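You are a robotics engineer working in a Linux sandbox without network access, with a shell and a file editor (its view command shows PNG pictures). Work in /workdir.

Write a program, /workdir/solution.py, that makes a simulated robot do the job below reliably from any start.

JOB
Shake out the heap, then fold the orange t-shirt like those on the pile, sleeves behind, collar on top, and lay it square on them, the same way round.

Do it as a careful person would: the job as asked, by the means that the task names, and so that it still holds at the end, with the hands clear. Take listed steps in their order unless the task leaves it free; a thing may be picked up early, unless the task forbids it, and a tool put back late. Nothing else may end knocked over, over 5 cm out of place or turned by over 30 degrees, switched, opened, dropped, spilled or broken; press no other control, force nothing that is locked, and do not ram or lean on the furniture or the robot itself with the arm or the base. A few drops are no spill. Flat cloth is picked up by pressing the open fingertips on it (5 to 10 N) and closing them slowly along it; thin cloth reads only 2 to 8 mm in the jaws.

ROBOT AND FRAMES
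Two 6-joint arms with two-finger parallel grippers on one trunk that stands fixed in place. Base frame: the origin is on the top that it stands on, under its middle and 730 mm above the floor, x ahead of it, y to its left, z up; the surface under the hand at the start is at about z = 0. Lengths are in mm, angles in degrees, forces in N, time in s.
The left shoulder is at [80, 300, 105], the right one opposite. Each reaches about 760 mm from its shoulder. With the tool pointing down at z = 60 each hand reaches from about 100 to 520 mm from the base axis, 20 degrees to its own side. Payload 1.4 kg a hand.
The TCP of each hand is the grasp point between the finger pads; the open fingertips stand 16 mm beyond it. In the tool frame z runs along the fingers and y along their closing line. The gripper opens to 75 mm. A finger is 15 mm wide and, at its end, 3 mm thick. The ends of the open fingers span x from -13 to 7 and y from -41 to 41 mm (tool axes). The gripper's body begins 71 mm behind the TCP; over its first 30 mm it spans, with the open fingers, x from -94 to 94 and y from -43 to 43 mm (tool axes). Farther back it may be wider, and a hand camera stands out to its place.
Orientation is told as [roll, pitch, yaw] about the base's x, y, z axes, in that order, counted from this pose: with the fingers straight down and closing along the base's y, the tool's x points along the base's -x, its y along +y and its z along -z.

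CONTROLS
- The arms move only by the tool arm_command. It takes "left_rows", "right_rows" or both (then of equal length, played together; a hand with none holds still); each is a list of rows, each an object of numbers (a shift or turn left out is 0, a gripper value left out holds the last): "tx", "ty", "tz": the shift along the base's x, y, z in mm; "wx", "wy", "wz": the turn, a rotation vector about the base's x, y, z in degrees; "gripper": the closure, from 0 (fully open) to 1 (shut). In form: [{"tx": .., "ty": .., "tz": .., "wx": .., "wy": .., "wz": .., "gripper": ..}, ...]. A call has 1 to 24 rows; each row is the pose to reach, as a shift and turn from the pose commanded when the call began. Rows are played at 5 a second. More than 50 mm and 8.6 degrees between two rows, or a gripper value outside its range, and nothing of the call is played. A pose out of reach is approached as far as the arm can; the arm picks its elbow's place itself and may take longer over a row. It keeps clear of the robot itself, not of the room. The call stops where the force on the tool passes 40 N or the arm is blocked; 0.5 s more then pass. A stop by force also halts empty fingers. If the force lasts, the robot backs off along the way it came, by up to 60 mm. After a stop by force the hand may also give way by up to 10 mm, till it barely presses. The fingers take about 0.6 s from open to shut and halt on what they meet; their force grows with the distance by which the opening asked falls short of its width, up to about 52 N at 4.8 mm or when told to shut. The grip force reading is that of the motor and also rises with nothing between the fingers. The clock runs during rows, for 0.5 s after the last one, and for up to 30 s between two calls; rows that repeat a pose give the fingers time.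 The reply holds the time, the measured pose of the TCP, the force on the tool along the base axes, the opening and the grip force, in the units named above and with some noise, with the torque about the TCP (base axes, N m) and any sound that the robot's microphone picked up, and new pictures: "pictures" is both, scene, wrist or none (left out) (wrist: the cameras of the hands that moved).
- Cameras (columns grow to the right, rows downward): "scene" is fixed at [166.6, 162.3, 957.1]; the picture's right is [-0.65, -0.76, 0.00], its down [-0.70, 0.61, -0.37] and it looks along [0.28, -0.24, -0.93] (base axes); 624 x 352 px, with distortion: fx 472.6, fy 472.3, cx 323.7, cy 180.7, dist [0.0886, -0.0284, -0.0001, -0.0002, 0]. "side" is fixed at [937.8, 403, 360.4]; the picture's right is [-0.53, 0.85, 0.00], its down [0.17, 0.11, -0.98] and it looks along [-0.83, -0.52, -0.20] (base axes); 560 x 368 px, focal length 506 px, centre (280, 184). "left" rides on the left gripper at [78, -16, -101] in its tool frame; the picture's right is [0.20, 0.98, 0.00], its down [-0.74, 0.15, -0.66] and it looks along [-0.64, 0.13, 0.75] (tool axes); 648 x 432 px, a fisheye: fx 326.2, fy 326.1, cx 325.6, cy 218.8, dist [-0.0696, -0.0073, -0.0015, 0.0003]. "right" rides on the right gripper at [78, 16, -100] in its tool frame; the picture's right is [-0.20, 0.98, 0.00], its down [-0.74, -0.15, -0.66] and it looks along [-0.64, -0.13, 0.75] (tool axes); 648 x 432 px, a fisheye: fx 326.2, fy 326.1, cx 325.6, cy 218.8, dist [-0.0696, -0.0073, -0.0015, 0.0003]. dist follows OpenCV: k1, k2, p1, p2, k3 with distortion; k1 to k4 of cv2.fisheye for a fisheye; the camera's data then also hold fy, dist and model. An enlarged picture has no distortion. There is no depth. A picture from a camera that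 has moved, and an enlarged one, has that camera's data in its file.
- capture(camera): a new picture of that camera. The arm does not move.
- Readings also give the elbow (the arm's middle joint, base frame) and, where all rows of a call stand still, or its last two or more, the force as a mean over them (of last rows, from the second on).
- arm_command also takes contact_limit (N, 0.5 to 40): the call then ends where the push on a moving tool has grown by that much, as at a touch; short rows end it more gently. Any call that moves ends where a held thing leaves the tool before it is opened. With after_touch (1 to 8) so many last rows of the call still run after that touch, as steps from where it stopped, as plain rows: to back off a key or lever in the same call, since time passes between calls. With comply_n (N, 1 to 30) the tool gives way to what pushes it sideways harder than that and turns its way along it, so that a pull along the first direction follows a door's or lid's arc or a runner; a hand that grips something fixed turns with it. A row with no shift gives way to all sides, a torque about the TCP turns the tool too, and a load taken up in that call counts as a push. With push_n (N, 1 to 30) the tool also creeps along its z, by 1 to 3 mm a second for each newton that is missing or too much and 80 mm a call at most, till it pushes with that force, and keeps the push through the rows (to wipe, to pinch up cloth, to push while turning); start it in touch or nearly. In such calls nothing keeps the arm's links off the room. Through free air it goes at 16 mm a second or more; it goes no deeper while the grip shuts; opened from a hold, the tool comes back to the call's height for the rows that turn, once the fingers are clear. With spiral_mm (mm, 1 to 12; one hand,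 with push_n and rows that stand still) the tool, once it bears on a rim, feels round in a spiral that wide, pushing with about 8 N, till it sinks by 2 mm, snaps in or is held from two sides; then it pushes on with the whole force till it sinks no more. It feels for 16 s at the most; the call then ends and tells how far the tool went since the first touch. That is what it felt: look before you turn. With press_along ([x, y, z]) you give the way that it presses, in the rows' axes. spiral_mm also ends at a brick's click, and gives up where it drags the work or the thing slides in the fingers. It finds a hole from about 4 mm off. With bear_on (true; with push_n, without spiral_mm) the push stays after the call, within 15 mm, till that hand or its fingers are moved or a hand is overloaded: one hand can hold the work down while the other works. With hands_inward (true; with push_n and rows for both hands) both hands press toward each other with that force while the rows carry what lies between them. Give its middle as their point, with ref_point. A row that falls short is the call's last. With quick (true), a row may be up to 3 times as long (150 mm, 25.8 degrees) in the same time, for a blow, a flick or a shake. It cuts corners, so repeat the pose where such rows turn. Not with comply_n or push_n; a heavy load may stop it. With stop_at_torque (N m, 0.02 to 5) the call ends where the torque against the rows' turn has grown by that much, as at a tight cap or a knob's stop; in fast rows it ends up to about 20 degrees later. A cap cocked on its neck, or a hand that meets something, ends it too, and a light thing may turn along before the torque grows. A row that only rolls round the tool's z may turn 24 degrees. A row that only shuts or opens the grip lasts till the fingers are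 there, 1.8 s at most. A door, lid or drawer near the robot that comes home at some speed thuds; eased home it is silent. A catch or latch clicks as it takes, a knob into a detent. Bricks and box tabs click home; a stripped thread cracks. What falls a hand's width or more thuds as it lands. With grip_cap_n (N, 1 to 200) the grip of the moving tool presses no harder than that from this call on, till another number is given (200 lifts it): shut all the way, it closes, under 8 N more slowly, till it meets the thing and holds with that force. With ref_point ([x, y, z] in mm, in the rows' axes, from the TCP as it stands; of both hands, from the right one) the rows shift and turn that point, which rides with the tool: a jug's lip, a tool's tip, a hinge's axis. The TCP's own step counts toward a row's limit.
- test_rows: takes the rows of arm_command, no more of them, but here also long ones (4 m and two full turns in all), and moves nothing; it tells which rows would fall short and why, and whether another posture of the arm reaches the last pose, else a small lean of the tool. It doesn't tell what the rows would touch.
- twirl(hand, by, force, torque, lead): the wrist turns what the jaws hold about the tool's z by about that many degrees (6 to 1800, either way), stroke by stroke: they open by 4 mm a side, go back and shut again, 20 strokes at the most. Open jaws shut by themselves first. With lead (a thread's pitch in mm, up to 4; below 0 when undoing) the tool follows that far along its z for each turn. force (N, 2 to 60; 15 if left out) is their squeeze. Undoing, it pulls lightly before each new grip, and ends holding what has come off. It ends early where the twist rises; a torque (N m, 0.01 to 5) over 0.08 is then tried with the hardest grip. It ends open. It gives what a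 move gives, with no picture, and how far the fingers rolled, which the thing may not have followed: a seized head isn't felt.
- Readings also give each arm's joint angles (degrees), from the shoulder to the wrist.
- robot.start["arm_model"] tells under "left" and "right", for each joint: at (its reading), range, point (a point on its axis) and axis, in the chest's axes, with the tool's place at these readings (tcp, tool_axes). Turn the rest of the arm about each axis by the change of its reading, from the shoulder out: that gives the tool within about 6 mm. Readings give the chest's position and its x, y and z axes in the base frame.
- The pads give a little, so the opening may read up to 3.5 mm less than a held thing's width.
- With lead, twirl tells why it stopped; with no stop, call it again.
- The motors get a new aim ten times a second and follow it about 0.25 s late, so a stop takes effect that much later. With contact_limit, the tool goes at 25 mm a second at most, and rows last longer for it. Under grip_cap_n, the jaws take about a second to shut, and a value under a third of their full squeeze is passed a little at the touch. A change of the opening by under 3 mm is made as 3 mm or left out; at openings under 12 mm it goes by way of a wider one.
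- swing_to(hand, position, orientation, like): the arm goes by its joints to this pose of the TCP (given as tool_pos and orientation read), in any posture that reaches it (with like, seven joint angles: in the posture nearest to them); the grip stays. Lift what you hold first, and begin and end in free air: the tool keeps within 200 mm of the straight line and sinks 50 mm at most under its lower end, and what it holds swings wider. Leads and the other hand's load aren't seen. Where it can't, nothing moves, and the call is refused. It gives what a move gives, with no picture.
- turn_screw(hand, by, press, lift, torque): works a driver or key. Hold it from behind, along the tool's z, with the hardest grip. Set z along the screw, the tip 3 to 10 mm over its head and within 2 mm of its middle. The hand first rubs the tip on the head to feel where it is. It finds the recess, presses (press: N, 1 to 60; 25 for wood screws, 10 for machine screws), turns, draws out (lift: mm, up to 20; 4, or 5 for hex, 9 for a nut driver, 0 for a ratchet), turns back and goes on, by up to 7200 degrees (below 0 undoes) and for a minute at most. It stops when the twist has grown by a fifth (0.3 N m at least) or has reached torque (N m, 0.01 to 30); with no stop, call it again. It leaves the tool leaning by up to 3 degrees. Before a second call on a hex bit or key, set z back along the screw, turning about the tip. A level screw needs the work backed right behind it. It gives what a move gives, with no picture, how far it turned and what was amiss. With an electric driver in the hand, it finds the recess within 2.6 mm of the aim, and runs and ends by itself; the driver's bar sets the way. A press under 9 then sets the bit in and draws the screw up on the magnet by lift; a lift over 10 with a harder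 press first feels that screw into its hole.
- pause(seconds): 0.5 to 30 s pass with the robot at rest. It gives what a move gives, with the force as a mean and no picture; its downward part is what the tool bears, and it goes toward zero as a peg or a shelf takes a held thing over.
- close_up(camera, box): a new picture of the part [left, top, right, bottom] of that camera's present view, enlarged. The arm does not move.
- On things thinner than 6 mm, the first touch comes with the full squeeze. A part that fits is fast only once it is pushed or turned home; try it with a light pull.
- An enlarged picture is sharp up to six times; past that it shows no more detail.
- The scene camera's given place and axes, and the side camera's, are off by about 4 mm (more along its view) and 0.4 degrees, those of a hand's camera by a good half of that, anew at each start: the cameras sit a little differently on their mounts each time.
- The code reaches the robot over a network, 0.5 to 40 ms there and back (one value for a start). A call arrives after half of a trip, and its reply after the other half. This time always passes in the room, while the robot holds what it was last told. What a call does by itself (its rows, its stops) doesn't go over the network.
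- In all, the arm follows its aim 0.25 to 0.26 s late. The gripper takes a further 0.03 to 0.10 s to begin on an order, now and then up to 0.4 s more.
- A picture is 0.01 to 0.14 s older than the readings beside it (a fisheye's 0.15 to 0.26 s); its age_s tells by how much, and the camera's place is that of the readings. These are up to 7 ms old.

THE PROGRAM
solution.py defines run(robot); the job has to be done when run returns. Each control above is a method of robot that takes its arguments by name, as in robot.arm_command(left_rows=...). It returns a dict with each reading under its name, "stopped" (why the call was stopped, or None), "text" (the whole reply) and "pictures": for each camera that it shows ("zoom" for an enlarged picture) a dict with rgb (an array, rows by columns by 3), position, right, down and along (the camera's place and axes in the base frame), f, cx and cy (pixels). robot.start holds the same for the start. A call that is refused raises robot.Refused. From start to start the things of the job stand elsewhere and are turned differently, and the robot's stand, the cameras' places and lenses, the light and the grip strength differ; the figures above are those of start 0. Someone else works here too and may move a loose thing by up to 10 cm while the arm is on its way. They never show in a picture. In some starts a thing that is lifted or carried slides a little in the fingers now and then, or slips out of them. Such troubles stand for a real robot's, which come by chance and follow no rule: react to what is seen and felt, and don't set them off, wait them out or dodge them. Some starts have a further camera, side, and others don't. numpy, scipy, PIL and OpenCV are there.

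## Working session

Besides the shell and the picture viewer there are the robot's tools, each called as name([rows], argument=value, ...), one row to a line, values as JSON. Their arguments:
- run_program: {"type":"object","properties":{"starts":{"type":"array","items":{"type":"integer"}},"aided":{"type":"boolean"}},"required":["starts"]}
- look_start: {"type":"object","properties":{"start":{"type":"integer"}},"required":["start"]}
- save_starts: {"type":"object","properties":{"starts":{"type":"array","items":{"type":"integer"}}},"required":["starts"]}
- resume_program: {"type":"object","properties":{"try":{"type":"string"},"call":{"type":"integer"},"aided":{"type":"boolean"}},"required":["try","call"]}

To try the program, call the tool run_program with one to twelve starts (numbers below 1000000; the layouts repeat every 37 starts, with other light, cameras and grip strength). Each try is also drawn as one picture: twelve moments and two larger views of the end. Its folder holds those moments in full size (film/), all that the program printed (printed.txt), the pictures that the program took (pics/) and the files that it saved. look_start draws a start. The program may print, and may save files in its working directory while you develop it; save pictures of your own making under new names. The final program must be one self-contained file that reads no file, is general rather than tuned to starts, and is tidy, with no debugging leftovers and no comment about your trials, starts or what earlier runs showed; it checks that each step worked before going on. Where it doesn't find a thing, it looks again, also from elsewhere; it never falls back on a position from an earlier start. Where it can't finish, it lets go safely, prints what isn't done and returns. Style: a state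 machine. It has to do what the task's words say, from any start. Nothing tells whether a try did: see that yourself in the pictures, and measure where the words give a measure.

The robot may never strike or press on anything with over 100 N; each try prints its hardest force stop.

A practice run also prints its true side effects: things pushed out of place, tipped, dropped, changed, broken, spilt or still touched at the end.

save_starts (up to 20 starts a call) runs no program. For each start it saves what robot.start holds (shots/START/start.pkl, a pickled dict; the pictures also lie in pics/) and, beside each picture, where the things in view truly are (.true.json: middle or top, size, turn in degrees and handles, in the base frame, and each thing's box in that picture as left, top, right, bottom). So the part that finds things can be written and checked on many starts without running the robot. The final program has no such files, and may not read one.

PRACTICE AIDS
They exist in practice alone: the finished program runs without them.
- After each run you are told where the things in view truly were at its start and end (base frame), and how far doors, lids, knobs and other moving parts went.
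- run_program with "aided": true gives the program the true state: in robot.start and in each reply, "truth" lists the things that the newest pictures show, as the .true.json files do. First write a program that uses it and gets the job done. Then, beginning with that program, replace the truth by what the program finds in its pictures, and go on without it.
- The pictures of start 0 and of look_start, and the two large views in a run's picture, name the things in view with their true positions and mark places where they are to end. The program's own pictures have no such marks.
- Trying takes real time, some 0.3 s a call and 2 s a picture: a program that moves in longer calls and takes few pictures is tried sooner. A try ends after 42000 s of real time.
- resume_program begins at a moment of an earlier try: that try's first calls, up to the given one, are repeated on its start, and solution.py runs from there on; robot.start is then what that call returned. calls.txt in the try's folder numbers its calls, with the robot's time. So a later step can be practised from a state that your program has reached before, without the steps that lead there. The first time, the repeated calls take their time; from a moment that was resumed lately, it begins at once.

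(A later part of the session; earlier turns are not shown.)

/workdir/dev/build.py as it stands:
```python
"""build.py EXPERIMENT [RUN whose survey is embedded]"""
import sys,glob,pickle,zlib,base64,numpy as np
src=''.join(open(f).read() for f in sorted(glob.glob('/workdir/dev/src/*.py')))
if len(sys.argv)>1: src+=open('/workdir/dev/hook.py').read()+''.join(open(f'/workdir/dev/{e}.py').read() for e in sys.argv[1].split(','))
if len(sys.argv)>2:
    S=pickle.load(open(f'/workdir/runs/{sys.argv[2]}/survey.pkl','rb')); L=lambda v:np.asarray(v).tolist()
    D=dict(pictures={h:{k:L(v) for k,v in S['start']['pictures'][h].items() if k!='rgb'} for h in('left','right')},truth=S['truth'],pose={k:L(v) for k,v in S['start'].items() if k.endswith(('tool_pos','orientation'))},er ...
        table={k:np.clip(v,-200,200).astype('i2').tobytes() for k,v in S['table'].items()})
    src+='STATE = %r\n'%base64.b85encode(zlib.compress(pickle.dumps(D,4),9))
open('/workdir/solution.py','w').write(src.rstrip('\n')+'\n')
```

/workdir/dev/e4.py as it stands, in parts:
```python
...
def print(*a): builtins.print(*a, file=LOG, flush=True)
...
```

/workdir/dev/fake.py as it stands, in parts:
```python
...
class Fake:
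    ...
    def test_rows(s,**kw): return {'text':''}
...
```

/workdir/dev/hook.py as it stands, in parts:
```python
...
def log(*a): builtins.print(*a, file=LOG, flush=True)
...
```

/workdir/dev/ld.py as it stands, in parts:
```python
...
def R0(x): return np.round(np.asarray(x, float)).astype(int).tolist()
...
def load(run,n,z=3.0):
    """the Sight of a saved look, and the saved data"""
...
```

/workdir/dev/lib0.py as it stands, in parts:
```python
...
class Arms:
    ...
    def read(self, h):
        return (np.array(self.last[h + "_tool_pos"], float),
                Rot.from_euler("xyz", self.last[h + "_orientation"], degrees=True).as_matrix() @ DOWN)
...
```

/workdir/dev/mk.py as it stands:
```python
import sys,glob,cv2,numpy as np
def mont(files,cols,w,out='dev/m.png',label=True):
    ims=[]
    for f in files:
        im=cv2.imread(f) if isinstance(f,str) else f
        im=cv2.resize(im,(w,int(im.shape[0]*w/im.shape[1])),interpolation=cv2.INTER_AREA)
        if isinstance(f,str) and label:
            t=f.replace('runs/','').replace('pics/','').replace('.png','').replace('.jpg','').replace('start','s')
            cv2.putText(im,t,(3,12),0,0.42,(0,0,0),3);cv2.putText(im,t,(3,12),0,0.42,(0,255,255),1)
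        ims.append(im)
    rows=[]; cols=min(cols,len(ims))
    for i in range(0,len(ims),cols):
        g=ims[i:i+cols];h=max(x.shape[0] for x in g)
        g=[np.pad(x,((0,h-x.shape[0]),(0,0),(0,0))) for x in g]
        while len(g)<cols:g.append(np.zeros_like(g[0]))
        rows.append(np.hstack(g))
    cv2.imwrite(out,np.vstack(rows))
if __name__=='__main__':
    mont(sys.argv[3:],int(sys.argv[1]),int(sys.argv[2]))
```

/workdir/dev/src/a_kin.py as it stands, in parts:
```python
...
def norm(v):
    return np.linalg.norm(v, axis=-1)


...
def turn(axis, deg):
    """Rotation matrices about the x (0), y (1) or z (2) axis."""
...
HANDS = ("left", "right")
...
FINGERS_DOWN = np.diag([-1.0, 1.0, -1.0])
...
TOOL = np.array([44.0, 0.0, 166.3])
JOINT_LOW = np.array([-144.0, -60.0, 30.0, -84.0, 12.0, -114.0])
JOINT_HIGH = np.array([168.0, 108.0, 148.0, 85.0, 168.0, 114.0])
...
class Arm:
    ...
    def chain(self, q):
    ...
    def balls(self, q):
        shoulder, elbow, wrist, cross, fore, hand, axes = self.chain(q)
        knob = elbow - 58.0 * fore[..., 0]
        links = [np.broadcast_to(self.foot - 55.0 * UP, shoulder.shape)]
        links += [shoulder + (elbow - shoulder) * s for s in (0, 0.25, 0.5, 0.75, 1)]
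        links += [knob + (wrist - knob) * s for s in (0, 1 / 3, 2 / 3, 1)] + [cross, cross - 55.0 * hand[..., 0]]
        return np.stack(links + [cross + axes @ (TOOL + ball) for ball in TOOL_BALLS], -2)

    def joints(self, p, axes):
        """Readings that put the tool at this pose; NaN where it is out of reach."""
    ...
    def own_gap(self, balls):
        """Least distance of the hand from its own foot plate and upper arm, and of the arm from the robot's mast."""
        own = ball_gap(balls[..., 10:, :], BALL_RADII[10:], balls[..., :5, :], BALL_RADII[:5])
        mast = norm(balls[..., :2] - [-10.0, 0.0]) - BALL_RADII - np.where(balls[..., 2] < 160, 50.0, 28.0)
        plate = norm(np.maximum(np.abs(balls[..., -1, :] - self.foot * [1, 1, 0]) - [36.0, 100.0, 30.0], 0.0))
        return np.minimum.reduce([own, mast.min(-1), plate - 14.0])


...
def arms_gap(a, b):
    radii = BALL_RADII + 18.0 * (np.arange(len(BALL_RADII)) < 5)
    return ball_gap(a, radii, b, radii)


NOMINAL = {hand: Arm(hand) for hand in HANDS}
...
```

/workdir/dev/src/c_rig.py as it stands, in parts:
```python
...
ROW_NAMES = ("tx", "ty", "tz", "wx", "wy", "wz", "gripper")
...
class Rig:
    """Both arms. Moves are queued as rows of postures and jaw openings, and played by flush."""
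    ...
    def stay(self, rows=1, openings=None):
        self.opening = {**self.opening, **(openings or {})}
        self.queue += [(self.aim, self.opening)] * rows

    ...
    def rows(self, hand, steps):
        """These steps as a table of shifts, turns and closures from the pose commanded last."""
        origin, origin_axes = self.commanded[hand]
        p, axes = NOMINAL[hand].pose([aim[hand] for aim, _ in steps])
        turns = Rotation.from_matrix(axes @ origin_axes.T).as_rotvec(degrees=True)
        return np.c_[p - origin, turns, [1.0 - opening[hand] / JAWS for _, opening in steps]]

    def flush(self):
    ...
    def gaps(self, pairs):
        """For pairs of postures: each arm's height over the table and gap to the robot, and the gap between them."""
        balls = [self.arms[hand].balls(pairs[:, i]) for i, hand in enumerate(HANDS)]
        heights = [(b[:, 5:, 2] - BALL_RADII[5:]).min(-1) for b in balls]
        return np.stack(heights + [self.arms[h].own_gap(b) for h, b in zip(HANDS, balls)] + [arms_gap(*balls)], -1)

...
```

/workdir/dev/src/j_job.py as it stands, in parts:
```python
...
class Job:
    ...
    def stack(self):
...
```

View /workdir/dev/m.png

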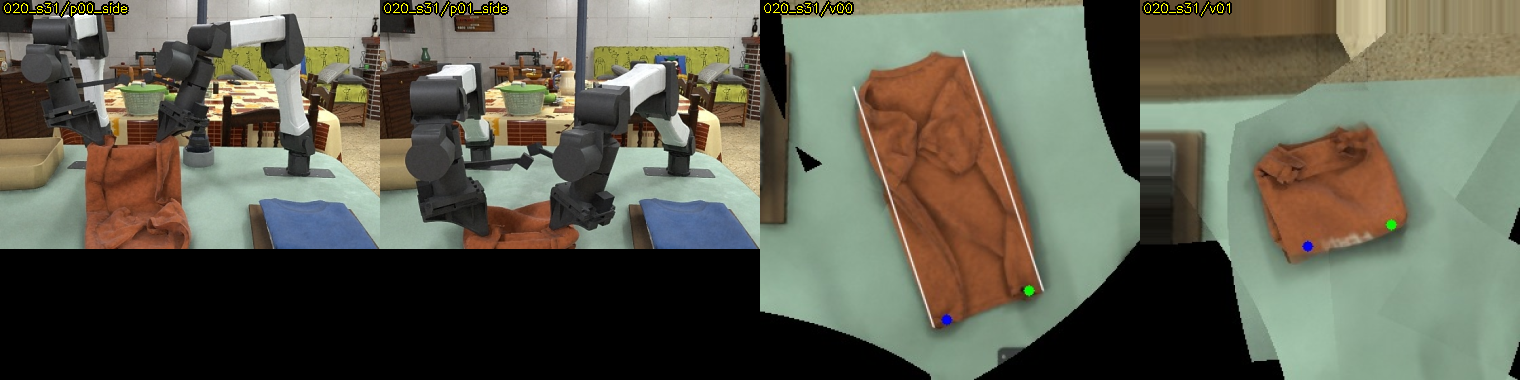

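```bash
cd /workdir; cat runs/021_start31/log.txt | cut -c1-700 | tail -12; grep -h -o "ODD.*" runs/019_*/log.txt | cut -c1-260 | sort | uniq -c | sort -rn | head -30
```

```text
    def new(*a, **k): return f(old, *a, **k)
                             ~^^^^^^^^^^^^^^
  File "solution.py", line 1449, in _
    flush_look([o.stroke.way[0] for o in plan.values()]); log('PINCH', brief(plan)); return old(self, plan, *a)
                                                                                            ~~~^^^^^^^^^^^^^^^^
  File "solution.py", line 773, in pinch
    self.rig.flush()
    ~~~~~~~~~~~~~~^^
  File "solution.py", line 440, in flush
    raise Setback(f"a move ended early: {stop or 'out of reach'}")
<run_path>.Setback: a move ended early: out of reach

    142 ODD ['stops so far: 1']
     19 ODD ['stops so far: 4']
     18 ODD ['stops so far: 6']
     14 ODD ['stops so far: 3']
     13 ODD ['stops so far: 9']
     13 ODD ['stops so far: 12']
      8 ODD ['stops so far: 10']
      7 ODD ['stops so far: 7']
      7 ODD ['stops so far: 5']
      7 ODD ['stops so far: 2']
      4 ODD ['stops so far: 8']
      4 ODD ['stops so far: 11']
      3 ODD ['left hand out of reach, approached as far as the arm can: row 9 (row 9: the arm would meet the other arm; short by 9.0 mm and 1.0 degrees)', 'stops so far: 6']
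      2 ODD ['stops so far: 13']
      2 ODD ['right hand out of reach, approached as far as the arm can: row 1 (row 1: the arm would meet the other arm; short by 16.0 mm and 4.0 degrees)']
      2 ODD ['right hand out of reach, approached as far as the arm can: row 1 (row 1: the arm would meet the other arm; short by 15.0 mm and 4.0 degrees)', 'stops so far: 9']
      2 ODD ['left hand out of reach, approached as far as the arm can: row 9 (row 9: the arm would meet the other arm; short by 12.0 mm and 1.0 degrees)', 'stops so far: 4']
      2 ODD ['left hand out of reach, approached as far as the arm can: row 9 (row 9: the arm would meet the other arm; short by 10.0 mm and 1.0 degrees)', 'stops so far: 6']
      2 ODD ['left hand out of reach, approached as far as the arm can: row 8 (row 8: the arm would meet the other arm; short by 7.0 mm and 1.0 degrees)']
      2 ODD ['left hand out of reach, approached as far as the arm can: row 8 (row 8: the arm would meet the other arm; short by 14.0 mm and 1.0 degrees)']
      2 ODD ['left hand out of reach, approached as far as the arm can: row 1 (row 1: the arm would meet the other arm; short by 9.0 mm and 4.0 degrees)', 'right hand out of reach, approached as far as the arm can: row 1 (row 1: the arm would meet the other arm; short
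      2 ODD ['left hand out of reach, approached as far as the arm can: row 1 (row 1: the arm would meet the other arm; short by 11.0 mm and 4.0 degrees)', 'right hand out of reach, approached as far as the arm can: row 1 (row 1: the arm would meet the other arm; shor
      1 ODD ['stops so far: 9', 'stopped in row 10 (left hand): the arm was blocked (arm near the other arm); the commanded pose is now the measured one']
      1 ODD ['stops so far: 8', 'stopped in row 10 (left hand): the arm was blocked (arm near the other arm); the commanded pose is now the measured one']
      1 ODD ['stops so far: 7', 'stopped in row 10 (left hand): the arm was blocked (arm near the other arm); the commanded pose is now the measured one']
      1 ODD ['stops so far: 6', 'stopped in row 10 (left hand): the arm was blocked (arm near the other arm); the commanded pose is now the measured one']
      1 ODD ['stops so far: 5', 'stopped in row 10 (left hand): the arm was blocked (arm near the other arm); the commanded pose is now the measured one']
      1 ODD ['stops so far: 4', 'stopped in row 10 (left hand): the arm was blocked (arm near the other arm); the commanded pose is now the measured one']
      1 ODD ['stops so far: 3', 'stopped in row 10 (left hand): the arm was blocked (arm near the other arm); the commanded pose is now the measured one']
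      1 ODD ['stops so far: 2', 'stopped in row 10 (left hand): the arm was blocked (arm near the other arm); the commanded pose is now the measured one']
```

```bash
cd /workdir; python3 dev/mk.py 8 230 runs/019_start0/v0*.jpg runs/019_start2/v*.jpg runs/019_start8/v*.jpg; ls runs/019_start{0,2,8}/v*.jpg | wc -l
```

```text
50
```

View /workdir/dev/m.png

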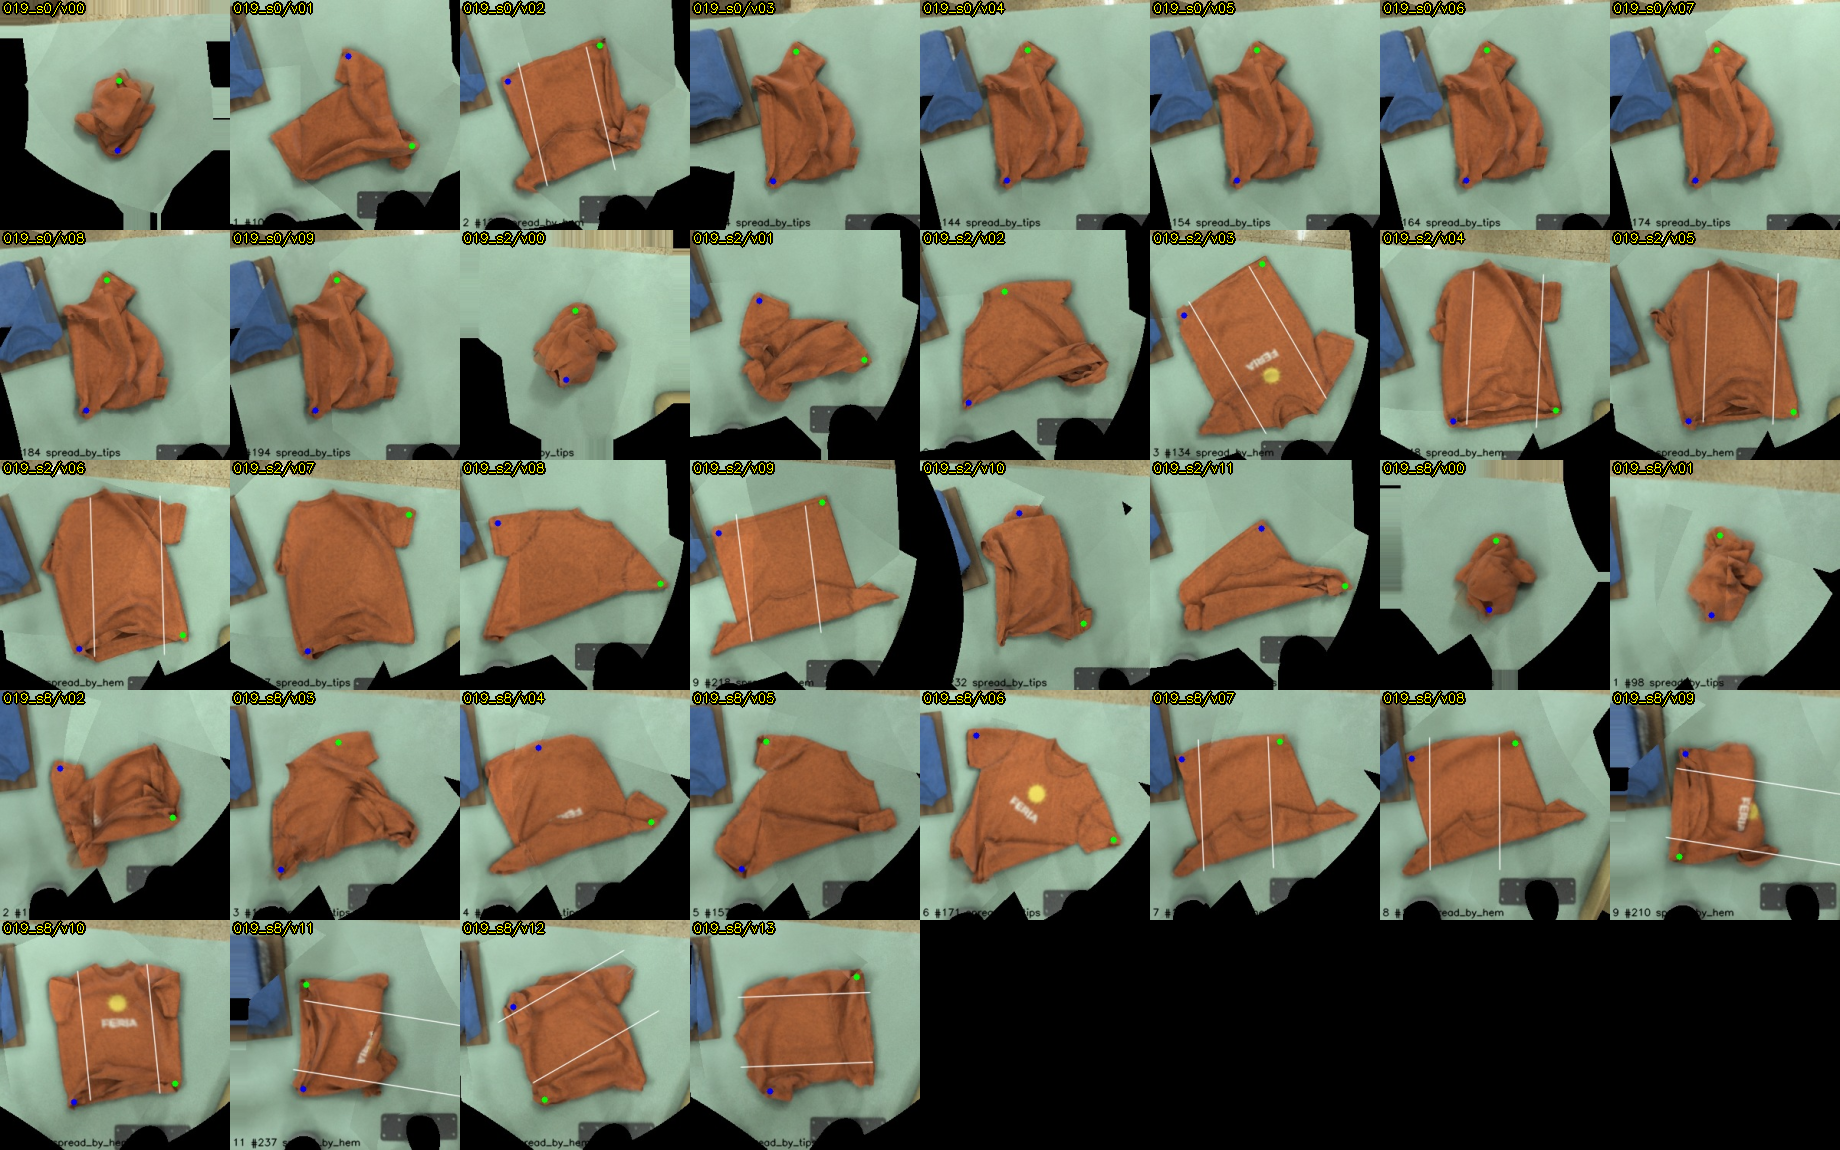

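```bash
cd /workdir; grep -l test_rows dev/*.py; grep -h -i "would" runs/00[1-9]*/printed.txt runs/00[1-9]*/log.txt 2>/dev/null | cut -c1-500 | head -8; cat > dev/h1.py <<'EOF'
def main(robot):
    rig = Rig(robot); rng = np.random.default_rng(int(abs(robot.start['left_tool_pos'][0]) * 1000 + abs(robot.start['right_tool_pos'][2]) * 77777))
    def test(seq):
        steps = [(dict(zip(HANDS, p)), rig.opening) for p in seq]
        return robot.test_rows(**{h + '_rows': [dict(zip(ROW_NAMES, r)) for r in rig.rows(h, steps).tolist()] for h in HANDS})
    q0 = np.array([rig.aim[h] for h in HANDS])
    for g in ([[80, 25, 75, 80, 90, 0], [80, 25, 75, 80, 90, 0]], [[110, 25, 75, 80, 90, 0], [0, 25, 75, 80, 90, 0]], [[0, -10, 148, 84, 90, 0], [0, 25, 75, 80, 90, 0]]):
        for seq in (np.linspace(q0, np.array(g, float), 24), [g, q0, g, q0]):
            t = time.time()
            try: r = test(np.array(seq, float)); log(round(time.time() - t, 1), {k: v for k, v in r.items() if k != 'pictures'})
            except Exception as e: log('EXC', e)
EOF
python3 dev/build.py trace,h1
```

```text
dev/fake.py
dev/g1.py
{'stopped': None, 'text': 'right hand would fall short: row 1, 2, 3 (row 1: joint 4 at its end (1 is at the shoulder); short by 99.0 mm and 0.0 degrees; no clear posture reaches the last pose from here)', 'right hand would fall short': 'row 1, 2, 3 (row 1: joint 4 at its end (1 is at the shoulder); short by 99.0 mm and 0.0 degrees; no clear posture reaches the last pose from here)', 'truth': [{'name': 'orange t-shirt', 'centre': [398.0, -240.0, 112.0], 'corners': [[279.0, -216.0, 53.0], [317.0, 
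t=82.5 (+3.8, real 6) left cmd [543. -59.   7.] at [548.2, -51.0, 11.3] F [-3.0, 2.4, 0.1] w 49.2  ["right hand out of reach, approached as far as the arm can: row 16 (row 16: the arm would meet the robot's body; short by 7.0 mm and 0.0 degrees)"]
t=82.5 (+3.8, real 6) right cmd [ 243. -303.    7.] at [245.1, -305.1, 18.5] F [-1.2, 0.9, 4.1] w 48.2  ["right hand out of reach, approached as far as the arm can: row 16 (row 16: the arm would meet the robot's body; short by 7.0 mm and 0.0 degrees)"]
TEST -34 [-112, -31, 145, 69, 75, 5] [74, -387, 56] right hand would fall short: row 5, 6 (row 5: the arm would meet the robot's body; short by 13.0 mm and 7.0 degrees; no clear posture reaches the last pose from here)
TEST 4 [-93, 28, 127, 81, 89, 8] [64, -378, 45] right hand would fall short: row 5, 6 (row 5: the arm would meet the robot's body; short by 23.0 mm and 10.0 degrees; no clear posture reaches the last pose from here)
TEST -6 [-110, -21, 145, 73, 75, 22] [96, -374, 57] right hand would fall short: row 5, 6 (row 5: the arm would meet the robot's body; short by 9.0 mm and 7.0 degrees; no clear posture reaches the last pose from here)
TEST -31 [-67, -37, 144, 60, 86, -11] [111, -416, 58] right hand would fall short: row 5, 6 (row 5: the arm would meet the robot's body; short by 27.0 mm and 7.0 degrees; no clear posture reaches the last pose from here; it does with the tool turned by [25.0, 17.0, 0.0] degrees about the base axes)
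TEST -9 [96, -34, 148, 73, 114, 76] [79, -214, 40] right hand would fall short: row 5, 6 (row 5: the arm would meet the robot's body; short by 7.0 mm and 1.0 degrees; no clear posture reaches the last pose from here)
```

run_program(starts=[31], aided=true)

```text
start 31: the program ran to its end; ended at 0 s after 6 calls; force stops 0; side effects: none; picture: runs/022_start31/film.png
truly, at the start (base frame, mm): orange t-shirt middle [390.0, -182.0, 32.0], its own corners (two of the hem, then the upper outer ends) [[380.0, -226.0, 2.0], [375.0, -163.0, 1.0], [370.0, -85.0, 1.0], [453.0, -205.0, 1.0]], the middle of its top edge [374.0, -152.0, 51.0], 20% lying open; folded blue t-shirt middle [430.0, 248.0, 39.0], turned 91.0 degrees; folded white t-shirt middle [431.0, 258.0, 18.0], turned 88.0 degrees; linen board middle [431.0, 253.0, 4.0], turned 89.0 degrees; small wash basket middle [139.0, -550.0, 33.0], turned 103.0 degrees
truly, at the end (base frame, mm): orange t-shirt middle [390.0, -182.0, 32.0], its own corners (two of the hem, then the upper outer ends) [[380.0, -226.0, 2.0], [375.0, -163.0, 1.0], [370.0, -85.0, 1.0], [453.0, -205.0, 1.0]], the middle of its top edge [374.0, -152.0, 51.0], 20% lying open; folded blue t-shirt middle [430.0, 248.0, 39.0], turned 91.0 degrees; folded white t-shirt middle [431.0, 258.0, 18.0], turned 88.0 degrees; linen board middle [431.0, 253.0, 4.0], turned 89.0 degrees; small wash basket middle [139.0, -550.0, 33.0], turned 103.0 degrees
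```

```bash
cd /workdir; cat runs/$(ls runs | tail -1)/log.txt | cut -c1-1500
```

```text
0.2 {'stopped': None, 'text': 'left hand would fall short: row 12, 13 (row 12: the arm would meet the other arm; short by 10.0 mm and 2.0 degrees; another posture of the arm reaches the last pose)\nright hand would fall short: row 12, 13 (row 12: the arm would meet the other arm; short by 21.0 mm and 3.0 degrees; another posture of the arm reaches the last pose)', 'left hand would fall short': 'row 12, 13 (row 12: the arm would meet the other arm; short by 10.0 mm and 2.0 degrees; another posture of the arm reaches the last pose)', 'right hand would fall short': 'row 12, 13 (row 12: the arm would meet the other arm; short by 21.0 mm and 3.0 degrees; another posture of the arm reaches the last pose)', 'truth': [{'name': 'orange t-shirt', 'centre': [390.0, -182.0, 32.0], 'corners': [[272.0, -184.0, 12.0], [410.0, -279.0, 13.0], [490.0, -187.0, 35.0], [369.0, -72.0, 30.0]], 'top_z': 102.0, 'own_corners': [[380.0, -226.0, 2.0], [375.0, -163.0, 1.0], [370.0, -85.0, 1.0], [453.0, -205.0, 1.0]], 'lies_open': 0.2, 'neck': [374.0, -152.0, 51.0]}, {'name': 'folded blue t-shirt', 'centre': [430.0, 248.0, 39.0], 'size': [189.0, 229.0, 21.0], 'yaw': 91.0, 'tilt': 0, 'foot_top_z': [29.0, 50.0]}, {'name': 'folded white t-shirt', 'centre': [431.0, 258.0, 18.0], 'size': [189.0, 229.0, 21.0], 'yaw': 88.0, 'tilt': 0, 'foot_top_z': [6.0, 30.0]}, {'name': 'linen board', 'centre': [431.0, 253.0, 4.0], 'size': [230.0, 270.0, 8.0], 'yaw': 89.0, 'tilt': 0, 'foot_top_z': [0.0, 8.0]}, {'name': 'small w
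0.4 {'stopped': None, 'text': 'left hand would fall short: row 1, 3 (row 1: the arm would meet the other arm; short by 200.0 mm and 37.0 degrees; another posture of the arm reaches the last pose)\nright hand would fall short: row 1, 3 (row 1: the arm would meet the other arm; short by 181.0 mm and 34.0 degrees; another posture of the arm reaches the last pose)', 'left hand would fall short': 'row 1, 3 (row 1: the arm would meet the other arm; short by 200.0 mm and 37.0 degrees; another posture of the arm reaches the last pose)', 'right hand would fall short': 'row 1, 3 (row 1: the arm would meet the other arm; short by 181.0 mm and 34.0 degrees; another posture of the arm reaches the last pose)', 'truth': [{'name': 'orange t-shirt', 'centre': [390.0, -182.0, 32.0], 'corners': [[272.0, -184.0, 12.0], [410.0, -279.0, 13.0], [490.0, -187.0, 35.0], [369.0, -72.0, 30.0]], 'top_z': 102.0, 'own_corners': [[380.0, -226.0, 2.0], [375.0, -163.0, 1.0], [370.0, -85.0, 1.0], [453.0, -205.0, 1.0]], 'lies_open': 0.2, 'neck': [374.0, -152.0, 51.0]}, {'name': 'folded blue t-shirt', 'centre': [430.0, 248.0, 39.0], 'size': [189.0, 229.0, 21.0], 'yaw': 91.0, 'tilt': 0, 'foot_top_z': [29.0, 50.0]}, {'name': 'folded white t-shirt', 'centre': [431.0, 258.0, 18.0], 'size': [189.0, 229.0, 21.0], 'yaw': 88.0, 'tilt': 0, 'foot_top_z': [6.0, 30.0]}, {'name': 'linen board', 'centre': [431.0, 253.0, 4.0], 'size': [230.0, 270.0, 8.0], 'yaw': 89.0, 'tilt': 0, 'foot_top_z': [0.0, 8.0]}, {'name': 'small wash 
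0.1 {'stopped': None, 'text': "left hand would fall short: row 23, 24 (row 23: the arm would meet the robot's body; short by 16.0 mm and 3.0 degrees; no clear posture reaches the last pose from here; it does with the tool turned by [10.0, 28.0, 0.0] degrees about the base axes)", 'left hand would fall short': "row 23, 24 (row 23: the arm would meet the robot's body; short by 16.0 mm and 3.0 degrees; no clear posture reaches the last pose from here; it does with the tool turned by [10.0, 28.0, 0.0] degrees about the base axes)", 'truth': [{'name': 'orange t-shirt', 'centre': [390.0, -182.0, 32.0], 'corners': [[272.0, -184.0, 12.0], [410.0, -279.0, 13.0], [490.0, -187.0, 35.0], [369.0, -72.0, 30.0]], 'top_z': 102.0, 'own_corners': [[380.0, -226.0, 2.0], [375.0, -163.0, 1.0], [370.0, -85.0, 1.0], [453.0, -205.0, 1.0]], 'lies_open': 0.2, 'neck': [374.0, -152.0, 51.0]}, {'name': 'folded blue t-shirt', 'centre': [430.0, 248.0, 39.0], 'size': [189.0, 229.0, 21.0], 'yaw': 91.0, 'tilt': 0, 'foot_top_z': [29.0, 50.0]}, {'name': 'folded white t-shirt', 'centre': [431.0, 258.0, 18.0], 'size': [189.0, 229.0, 21.0], 'yaw': 88.0, 'tilt': 0, 'foot_top_z': [6.0, 30.0]}, {'name': 'linen board', 'centre': [431.0, 253.0, 4.0], 'size': [230.0, 270.0, 8.0], 'yaw': 89.0, 'tilt': 0, 'foot_top_z': [0.0, 8.0]}, {'name': 'small wash basket', 'centre': [139.0, -550.0, 33.0], 'size': [260.0, 280.0, 66.0], 'yaw': 103.0, 'tilt': 0, 'foot_top_z': [0.0, 66.0]}]}
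0.5 {'stopped': None, 'text': "left hand would fall short: row 1, 2, 3, 4 (row 1: the arm would meet the robot's body; short by 130.0 mm and 26.0 degrees; another posture of the arm reaches the last pose)", 'left hand would fall short': "row 1, 2, 3, 4 (row 1: the arm would meet the robot's body; short by 130.0 mm and 26.0 degrees; another posture of the arm reaches the last pose)", 'truth': [{'name': 'orange t-shirt', 'centre': [390.0, -182.0, 32.0], 'corners': [[272.0, -184.0, 12.0], [410.0, -279.0, 13.0], [490.0, -187.0, 35.0], [369.0, -72.0, 30.0]], 'top_z': 102.0, 'own_corners': [[380.0, -226.0, 2.0], [375.0, -163.0, 1.0], [370.0, -85.0, 1.0], [453.0, -205.0, 1.0]], 'lies_open': 0.2, 'neck': [374.0, -152.0, 51.0]}, {'name': 'folded blue t-shirt', 'centre': [430.0, 248.0, 39.0], 'size': [189.0, 229.0, 21.0], 'yaw': 91.0, 'tilt': 0, 'foot_top_z': [29.0, 50.0]}, {'name': 'folded white t-shirt', 'centre': [431.0, 258.0, 18.0], 'size': [189.0, 229.0, 21.0], 'yaw': 88.0, 'tilt': 0, 'foot_top_z': [6.0, 30.0]}, {'name': 'linen board', 'centre': [431.0, 253.0, 4.0], 'size': [230.0, 270.0, 8.0], 'yaw': 89.0, 'tilt': 0, 'foot_top_z': [0.0, 8.0]}, {'name': 'small wash basket', 'centre': [139.0, -550.0, 33.0], 'size': [260.0, 280.0, 66.0], 'yaw': 103.0, 'tilt': 0, 'foot_top_z': [0.0, 66.0]}]}
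0.1 {'stopped': None, 'text': "left hand would fall short: row 19, 20, 21, 22, 23, 24 (row 19: the arm would meet the robot's body; short by 16.0 mm and 2.0 degrees; no clear posture reaches the last pose from here)", 'left hand would fall short': "row 19, 20, 21, 22, 23, 24 (row 19: the arm would meet the robot's body; short by 16.0 mm and 2.0 degrees; no clear posture reaches the last pose from here)", 'truth': [{'name': 'orange t-shirt', 'centre': [390.0, -182.0, 32.0], 'corners': [[272.0, -184.0, 12.0], [410.0, -279.0, 13.0], [490.0, -187.0, 35.0], [369.0, -72.0, 30.0]], 'top_z': 102.0, 'own_corners': [[380.0, -226.0, 2.0], [375.0, -163.0, 1.0], [370.0, -85.0, 1.0], [453.0, -205.0, 1.0]], 'lies_open': 0.2, 'neck': [374.0, -152.0, 51.0]}, {'name': 'folded blue t-shirt', 'centre': [430.0, 248.0, 39.0], 'size': [189.0, 229.0, 21.0], 'yaw': 91.0, 'tilt': 0, 'foot_top_z': [29.0, 50.0]}, {'name': 'folded white t-shirt', 'centre': [431.0, 258.0, 18.0], 'size': [189.0, 229.0, 21.0], 'yaw': 88.0, 'tilt': 0, 'foot_top_z': [6.0, 30.0]}, {'name': 'linen board', 'centre': [431.0, 253.0, 4.0], 'size': [230.0, 270.0, 8.0], 'yaw': 89.0, 'tilt': 0, 'foot_top_z': [0.0, 8.0]}, {'name': 'small wash basket', 'centre': [139.0, -550.0, 33.0], 'size': [260.0, 280.0, 66.0], 'yaw': 103.0, 'tilt': 0, 'foot_top_z': [0.0, 66.0]}]}
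0.2 {'stopped': None, 'text': "left hand would fall short: row 1, 2, 3, 4 (row 1: the arm would meet the robot's body; short by 90.0 mm and 11.0 degrees; another posture of the arm reaches the last pose)", 'left hand would fall short': "row 1, 2, 3, 4 (row 1: the arm would meet the robot's body; short by 90.0 mm and 11.0 degrees; another posture of the arm reaches the last pose)", 'truth': [{'name': 'orange t-shirt', 'centre': [390.0, -182.0, 32.0], 'corners': [[272.0, -184.0, 12.0], [410.0, -279.0, 13.0], [490.0, -187.0, 35.0], [369.0, -72.0, 30.0]], 'top_z': 102.0, 'own_corners': [[380.0, -226.0, 2.0], [375.0, -163.0, 1.0], [370.0, -85.0, 1.0], [453.0, -205.0, 1.0]], 'lies_open': 0.2, 'neck': [374.0, -152.0, 51.0]}, {'name': 'folded blue t-shirt', 'centre': [430.0, 248.0, 39.0], 'size': [189.0, 229.0, 21.0], 'yaw': 91.0, 'tilt': 0, 'foot_top_z': [29.0, 50.0]}, {'name': 'folded white t-shirt', 'centre': [431.0, 258.0, 18.0], 'size': [189.0, 229.0, 21.0], 'yaw': 88.0, 'tilt': 0, 'foot_top_z': [6.0, 30.0]}, {'name': 'linen board', 'centre': [431.0, 253.0, 4.0], 'size': [230.0, 270.0, 8.0], 'yaw': 89.0, 'tilt': 0, 'foot_top_z': [0.0, 8.0]}, {'name': 'small wash basket', 'centre': [139.0, -550.0, 33.0], 'size': [260.0, 280.0, 66.0], 'yaw': 103.0, 'tilt': 0, 'foot_top_z': [0.0, 66.0]}]}
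```

```bash
cd /workdir; cat > dev/h1.py <<'EOF'
def main(robot):
    rig = Rig(robot); rig.arms = NOMINAL; rng = np.random.default_rng(int(abs(robot.start['left_tool_pos'][0]) * 1000 + abs(robot.start['right_tool_pos'][2]) * 77777))
    def test(seq):
        steps = [(dict(zip(HANDS, p)), rig.opening) for p in seq]
        return robot.r.test_rows(**{h + '_rows': [dict(zip(ROW_NAMES, r)) for r in rig.rows(h, steps).tolist()] for h in HANDS})
    rig.stay(3, dict.fromkeys(HANDS, 45.)); rig.flush()
    q0 = np.array([rig.aim[h] for h in HANDS]); n = 200000; arm = NOMINAL['left']
    P = rng.uniform([-100, -350, 5], [600, 500, 500], (n, 3)); P[::2, 2] = rng.uniform(5, 100, n // 2)
    A = turn(2, rng.uniform(-180, 180, n)) @ Rotation.from_rotvec(rng.normal(0, [22, 32, 0], (n, 3)), degrees=True).as_matrix() @ FINGERS_DOWN
    Q = arm.joints(P, A); ok = ~np.isnan(Q[:, 0]); Q, P = Q[ok], P[ok]; g = arm.own_gap(arm.balls(Q)); free = np.where((g > 45) & (P[:, 0] > 80) & (P[:, 1] < 350))[0]; bad = np.where((g < -20) & (g > -45) & ((P[:, 0] > 40) | (P[:, 1] > 100)))[0]
    out = []; t0 = time.time()
    while time.time() - t0 < 520:
        i = rng.choice(free)
        if rng.random() < 0.6:
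            c = rng.choice(free, 12); k = c[np.abs(norm(P[c] * [1, -1, 1] - P[i]) - rng.uniform(60, 250)).argmin()]; B = np.array([Q[i], Q[k]])
            if not -60 < rig.gaps(B[None])[0, 4] < -20: continue
            As = B + rng.normal(0, [14, 16, 20, 20, 15, 15], (60, 2, 6))
        else:
            B = np.array([Q[rng.choice(bad)], [-40, 25, 75, 80, 90, 0]]); As = B + rng.normal(0, [[14, 16, 20, 20, 15, 15], [0] * 6], (60, 2, 6))
            if rng.random() < .5: B, As = B[::-1], As[:, ::-1]
        As = As[((As > JOINT_LOW) & (As < JOINT_HIGH)).all((1, 2))]
        if not len(As): continue
        As = As[rig.gaps(As)[:, 2:].min(1) > 48]
        As = [a for a in As[:5] if rig.gaps(np.linspace(q0, a, 20))[:, 2:].min() > 30]
        if not As: continue
        way = np.linspace(As[0], B, 100); gg = rig.gaps(way)[:, 2:].min(1); b = np.argmax(gg < -19); a = np.argmax(gg < 48)
        seq = np.concatenate([np.linspace(q0, As[0], 7)[1:], np.linspace(way[a], way[b], 18)])
        try: r = test(seq); out.append((seq, r['text']))
        except Exception as e: pass
    pickle.dump(out, open('coll.pkl', 'wb')); log(len(out))
EOF
python3 dev/build.py trace,h1
```

```text
(no output)
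```

run_program(starts=[31,0,1,2])

```text
start 31: the program ran to its end; ended at 103 s after 3206 calls; force stops 0; side effects: none; picture: runs/023_start31/film.png
truly, at the start (base frame, mm): orange t-shirt middle [390.0, -182.0, 32.0], its own corners (two of the hem, then the upper outer ends) [[380.0, -226.0, 2.0], [375.0, -163.0, 1.0], [370.0, -85.0, 1.0], [453.0, -205.0, 1.0]], the middle of its top edge [374.0, -152.0, 51.0], 20% lying open; folded blue t-shirt middle [430.0, 248.0, 39.0], turned 91.0 degrees; folded white t-shirt middle [431.0, 258.0, 18.0], turned 88.0 degrees; linen board middle [431.0, 253.0, 4.0], turned 89.0 degrees; small wash basket middle [139.0, -550.0, 33.0], turned 103.0 degrees
truly, at the end (base frame, mm): orange t-shirt middle [390.0, -182.0, 32.0], its own corners (two of the hem, then the upper outer ends) [[380.0, -226.0, 2.0], [375.0, -163.0, 1.0], [370.0, -85.0, 1.0], [453.0, -205.0, 1.0]], the middle of its top edge [374.0, -152.0, 51.0], 20% lying open; folded blue t-shirt middle [430.0, 248.0, 39.0], turned 91.0 degrees; folded white t-shirt middle [431.0, 258.0, 18.0], turned 88.0 degrees; linen board middle [431.0, 253.0, 4.0], turned 89.0 degrees; small wash basket middle [139.0, -550.0, 33.0], turned 103.0 degrees

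start 0: the program ran to its end; ended at 100 s after 3214 calls; force stops 0; side effects: none; picture: runs/023_start0/film.png
truly, at the start (base frame, mm): orange t-shirt middle [396.0, -240.0, 32.0], its own corners (two of the hem, then the upper outer ends) [[386.0, -284.0, 2.0], [380.0, -221.0, 1.0], [374.0, -143.0, 1.0], [458.0, -262.0, 1.0]], the middle of its top edge [379.0, -210.0, 51.0], 20% lying open; folded blue t-shirt middle [431.0, 169.0, 39.0], turned 108.0 degrees; folded white t-shirt middle [429.0, 171.0, 18.0], turned 105.0 degrees; linen board middle [431.0, 175.0, 4.0], turned 107.0 degrees; small wash basket middle [172.0, -657.0, 33.0], turned 94.0 degrees
truly, at the end (base frame, mm): orange t-shirt middle [396.0, -240.0, 32.0], its own corners (two of the hem, then the upper outer ends) [[386.0, -284.0, 2.0], [380.0, -221.0, 1.0], [374.0, -143.0, 1.0], [458.0, -262.0, 1.0]], the middle of its top edge [379.0, -210.0, 51.0], 20% lying open; folded blue t-shirt middle [431.0, 169.0, 39.0], turned 108.0 degrees; folded white t-shirt middle [429.0, 171.0, 18.0], turned 105.0 degrees; linen board middle [431.0, 175.0, 4.0], turned 107.0 degrees; small wash basket middle [172.0, -657.0, 33.0], turned 94.0 degrees

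start 1: the program ran to its end; ended at 122 s after 3204 calls; force stops 0; side effects: none; picture: runs/023_start1/film.png
truly, at the start (base frame, mm): orange t-shirt middle [347.0, -263.0, 32.0], its own corners (two of the hem, then the upper outer ends) [[359.0, -220.0, 2.0], [363.0, -282.0, 1.0], [366.0, -361.0, 1.0], [286.0, -239.0, 1.0]], the middle of its top edge [363.0, -294.0, 51.0], 19% lying open; folded blue t-shirt middle [438.0, 166.0, 39.0], turned 98.0 degrees; folded white t-shirt middle [436.0, 170.0, 18.0], turned 96.0 degrees; linen board middle [438.0, 171.0, 4.0], turned 97.0 degrees
truly, at the end (base frame, mm): orange t-shirt middle [347.0, -263.0, 32.0], its own corners (two of the hem, then the upper outer ends) [[359.0, -220.0, 2.0], [363.0, -282.0, 1.0], [366.0, -361.0, 1.0], [286.0, -239.0, 1.0]], the middle of its top edge [363.0, -294.0, 51.0], 19% lying open; folded blue t-shirt middle [438.0, 166.0, 39.0], turned 98.0 degrees; folded white t-shirt middle [436.0, 170.0, 18.0], turned 96.0 degrees; linen board middle [438.0, 171.0, 4.0], turned 97.0 degrees

start 2: the program ran to its end; ended at 35 s after 3538 calls; force stops 0; side effects: none; picture: runs/023_start2/film.png
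truly, at the start (base frame, mm): orange t-shirt middle [344.0, -222.0, 32.0], its own corners (two of the hem, then the upper outer ends) [[360.0, -180.0, 2.0], [357.0, -243.0, 1.0], [352.0, -321.0, 1.0], [285.0, -192.0, 1.0]], the middle of its top edge [356.0, -255.0, 51.0], 19% lying open; folded blue t-shirt middle [410.0, 173.0, 39.0], turned 110.0 degrees; folded white t-shirt middle [408.0, 182.0, 18.0], turned 107.0 degrees; linen board middle [409.0, 178.0, 4.0], turned 109.0 degrees; small wash basket middle [99.0, -576.0, 33.0], turned 94.0 degrees
truly, at the end (base frame, mm): orange t-shirt middle [344.0, -222.0, 32.0], its own corners (two of the hem, then the upper outer ends) [[360.0, -180.0, 2.0], [357.0, -243.0, 1.0], [352.0, -321.0, 1.0], [285.0, -192.0, 1.0]], the middle of its top edge [356.0, -255.0, 51.0], 19% lying open; folded blue t-shirt middle [410.0, 173.0, 39.0], turned 110.0 degrees; folded white t-shirt middle [408.0, 182.0, 18.0], turned 107.0 degrees; linen board middle [409.0, 178.0, 4.0], turned 109.0 degrees; small wash basket middle [99.0, -576.0, 33.0], turned 94.0 degrees
```

```bash
cd /workdir; tail -n 3 runs/023*/log.txt | cut -c1-300
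```

```text
==> runs/023_start0/log.txt <==
  #1 t=1.1 (+1.1, 3 rows, real 3) l [397, 297, 118] F[1, 0, 0] w45.1 r [393, -296, 124] F[0, 0, 0] w45.1  
3213

==> runs/023_start1/log.txt <==
  #1 t=1.2 (+1.2, 3 rows, real 1) l [394, 296, 119] F[-1, 1, -1] w44.9 r [396, -296, 121] F[0, 0, 1] w44.9  
3203

==> runs/023_start2/log.txt <==
  #1 t=1.1 (+1.1, 3 rows, real 1) l [396, 297, 117] F[0, 0, 0] w45.0 r [396, -296, 122] F[1, 0, -1] w45.0  
3537

==> runs/023_start31/log.txt <==
  #1 t=1.1 (+1.1, 3 rows, real 1) l [396, 296, 117] F[1, 0, 0] w45.1 r [398, -296, 122] F[0, 0, 0] w45.1  
3205
```

```bash
cd /workdir; cat > dev/cf0.py <<'EOF'
exec(open('/workdir/dev/ld.py').read())
from collections import Counter
C=Counter(); D=[]
for f in glob.glob('runs/023*/coll.pkl'):
    for seq,t in pickle.load(open(f,'rb')):
        m=re.findall(r'(left|right) hand would fall short: row [^(]*\(row (\d+): ([^;]*); short by ([\d.]+)',t)
        if not m: C['free']+=1; D.append((seq,24,'free',None)); continue
        h,r,why,s=min(m,key=lambda x:int(x[1])); C[why[:40]]+=1; D.append((seq,int(r)-1,'arm' if 'other arm' in why else 'body' if 'body' in why else 'else',h))
print(C); pickle.dump(D,open('dev/coll.pkl','wb'))
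def gaps(p):
    b=[NOMINAL[h].balls(p[:,i]) for i,h in enumerate(HANDS)]; return np.minimum(*[NOMINAL[h].own_gap(x) for h,x in zip(HANDS,b)]),arms_gap(*b)
for k,kind in enumerate(('body','arm')):
    p=np.array([s[r] for s,r,w,h in D if w==kind]); print(kind,len(p),np.percentile(gaps(p)[k],[0,1,10,25,50,75,90,95,99,100]), Counter([r for s,r,w,h in D if w==kind and r<8]))
EOF
python3 dev/cf0.py
```

```text
Counter({'free': 5386, "the arm would meet the robot's body": 5137, 'the arm would meet the other arm': 1881, 'joint 4 at its end (1 is at the shoulder': 372, 'joint 6 at its end (1 is at the shoulder': 266, "the arm can't take that pose from this p": 81, 'the arm is stretched': 26, 'joint 4, 6 at its end (1 is at the shoul': 3, 'joint 3 at its end (1 is at the shoulder': 3, 'joint 1 at its end (1 is at the shoulder': 2, 'joint 3, 6 at its end (1 is at the shoul': 1})
body 5137 [-41.  -20.4 -16.5 -12.2  -4.5   3.7  12.2  23.2  47.5  89.1] Counter({6: 20, 7: 5, 5: 3})
arm 1881 [-22.7 -20.7 -14.9  -7.4   0.5   8.6  16.2  22.9  44.6  81.6] Counter({6: 14, 7: 7, 5: 3})
```

```bash
cd /workdir; cat > dev/cf1.py <<'EOF'
exec(open('/workdir/dev/ld.py').read())
D=pickle.load(open('dev/coll.pkl','rb')); rng=np.random.default_rng(int(sys.argv[1]))
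X=[];Y=[]
for s,r,w,h in D:
    if r<7: continue
    if w in('arm','body'): X.append(s[r]); Y.append(1)
    X.append(s[r-1]); Y.append(0)
X=np.array(X);Y=np.array(Y)
def frames(arm,q):
    j1,j2,j3,j4,j5,j6=q.T; sh,el,wr,cr,fore,hand,axes=arm.chain(q); yaw=turn(2,-arm.side*j1)
    O=np.stack([0*sh+arm.foot,sh,el,wr,cr+axes@TOOL],1); R=np.stack([0*yaw+np.eye(3),yaw@turn(1,j2),fore,hand,axes],1)*[1,arm.side,1]
    return O.astype('f4'),R.astype('f4')
F=[frames(NOMINAL[h],X[:,i]) for i,h in enumerate(HANDS)]
# link,x,y,z,r
B=np.array([[0,0,0,-60,42],[0,0,70,-115,40],[0,0,-70,-115,40],[1,0,0,0,45],[1,0,0,66,38],[1,0,0,132,38],[1,0,0,198,38],[1,0,0,264,48],
 [2,-58,0,0,42],[2,-44,0,63,36],[2,-30,0,126,36],[2,-15,0,189,36],[2,0,0,252,42],[3,0,0,74,38],[3,-55,0,74,38],
 [4,-44,0,-125,38],[4,-50,25,-88,38],[4,-50,-25,-88,38],[4,20,0,-112,18],[4,50,0,-112,18],[4,80,-10,-104,22],[4,-25,22,-50,24],[4,-25,-22,-50,24],[4,0,22,0,14],[4,0,-22,0,14]],float)
M=np.array([[-12,0,20,50],[-12,0,70,45],[-12,0,120,40],[-12,0,0,22]],float) # last: vertical pole
L=B[:,0].astype(int); n=len(B); W=np.vstack([B[:,1:],M]); W0=W.copy(); W[:,:3]+=rng.normal(0,3,(len(W),3))
idx=np.r_[np.arange(n),np.arange(n),n+np.arange(len(M))]; LL=np.r_[L,L,[0]*len(M)]; own=np.r_[[0]*n,[1]*n,[2]*len(M)]
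I,J=np.nonzero(np.triu(((own[:,None]!=own)&(LL[:,None]+LL>0))|((own[:,None]==own)&(np.abs(LL[:,None]-LL)>=2)),1))
pole=J==len(idx)-1
def fw(W,k):
    P=[F[a][0][k][:,L]+np.einsum('nbij,bj->nbi',F[a][1][k][:,L],W[:n,:3].astype('f4')) for a in (0,1)]
    P=np.concatenate(P+[np.broadcast_to(W[n:,:3].astype('f4'),(len(k),len(M),3))],1); d=P[:,I]-P[:,J]; d[:,pole,2]=0
    dist=np.sqrt((d*d).sum(-1)); return d,dist,dist-(W[idx[I],3]+W[idx[J],3]).astype('f4')
m=v=0*W; N=5000
for it in range(N):
    k=rng.integers(len(X),size=256); d,dist,g=fw(W,k); T=3*(1-it/N)+.01; p=(g-T*rng.gumbel(size=g.shape[1])).argmin(1); ar=np.arange(len(k)); gm=g.min(1); u=d[ar,p]/dist[ar,p][:,None]
    sg=np.where(Y[k],1,-1); c=sg*np.where(Y[k],1.+np.clip(gm,0,30)/5,1.)/(1+np.exp(np.clip(-sg*gm/2.5,-30,30))); G=0*W
    for e,s in((I[p],1),(J[p],-1)):
        R=np.where((own[e]==0)[:,None,None],F[0][1][k,LL[e]],np.where((own[e]==1)[:,None,None],F[1][1][k,LL[e]],np.eye(3)))
        np.add.at(G,idx[e],c[:,None]*np.c_[s*np.einsum('ni,nij->nj',u,R),-np.ones(len(k))])
    G+=(W-W0)*0.002; m=.9*m+.1*G; v=.99*v+.01*G*G; W-=(0.35*(1-it/N)+.01)*m/(np.sqrt(v)+.3)
gs=[fw(W,k)[2] for k in np.array_split(np.arange(len(X)),40)]; g=np.concatenate([x.min(1) for x in gs]); p=np.concatenate([x.argmin(1) for x in gs])
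print('fail',np.percentile(g[Y==1],[1,10,50,90,99,99.8,100]),'free',np.percentile(g[Y==0],[0,1,5,10,25,50]))
cnt=np.bincount(np.r_[idx[I[p]],idx[J[p]]][np.r_[Y,Y]==1],minlength=len(W))
for i in range(len(W)): print(LL[i] if i<n else 'M',R0(W[i]),cnt[i])
for k in np.argsort(-g*Y)[:10]: print(R0(X[k]),round(float(g[k])),idx[I[p[k]]],idx[J[p[k]]],own[I[p[k]]],own[J[p[k]]])
pickle.dump((L,W),open('dev/balls.pkl','wb'))
EOF
time python3 dev/cf1.py 0
```

```text
fail [-6.9 -3.9  1.5  1.8  1.9  2.2  3.5] free [-12.2  -2.6  -0.4   0.9   1.5   1.6]
0 [-2, 0, -56, 38] 0
0 [0, 65, -109, 19] 7
0 [-6, -69, -115, 24] 9
1 [10, 0, 1, 57] 1490
1 [4, 6, 40, 62] 1261
1 [0, 0, 132, 38] 0
1 [0, 0, 198, 38] 0
1 [-3, 1, 263, 45] 0
2 [-55, 0, 3, 37] 0
2 [-42, -2, 65, 27] 0
2 [-29, 4, 125, 21] 0
2 [-13, -1, 183, 25] 0
2 [2, 0, 253, 36] 4154
3 [0, 2, 73, 34] 0
3 [-47, 0, 71, 28] 16
4 [-44, 0, -167, 34] 4178
4 [-55, 17, -79, 20] 107
4 [-61, -17, -77, 19] 171
4 [14, -5, -113, 5] 4
4 [52, -8, -113, -3] 4
4 [83, -16, -111, -1] 1825
4 [-9, 26, -57, 5] 242
4 [-8, -24, -56, 6] 237
4 [-3, 22, -15, -4] 120
4 [0, -18, -7, -5] 74
M [-4, 3, 27, 57] 46
M [-12, 3, 70, 46] 9
M [-13, 1, 119, 36] 1
M [-17, -1, 0, 16] 1
[[62, 62, 68, -23, 135, -71], [-2, 47, 121, -63, 35, -17]] 3 12 15 0 0
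[[47, 2, 119, -1, 110, -12], [66, -25, 136, -38, 95, -24]] 2 12 15 0 0
[[54, 17, 131, 20, 161, -70], [43, 5, 142, -10, 125, 101]] 2 12 15 1 1
[[59, 18, 131, 76, 145, -26], [65, -10, 109, -10, 99, 33]] 2 12 15 0 0
[[30, 6, 105, 5, 128, -97], [52, 38, 90, -22, 90, 7]] 2 12 15 0 0
[[42, 33, 107, -2, 85, 100], [43, -20, 145, -21, 111, 73]] 2 12 15 0 0
[[51, 14, 119, 5, 120, 16], [34, 27, 122, -11, 120, 20]] 2 12 15 0 0
[[9, 18, 118, -14, 71, -71], [49, 63, 55, 2, 147, 77]] 2 12 15 1 1
[[69, 59, 78, 0, 145, 81], [36, 8, 116, -3, 62, 29]] 2 12 15 1 1
[[57, 12, 119, 18, 145, -15], [44, 53, 59, 18, 130, -48]] 2 12 15 1 1
real	0m31.827s
user	0m31.882s
sys	0m0.134s
```

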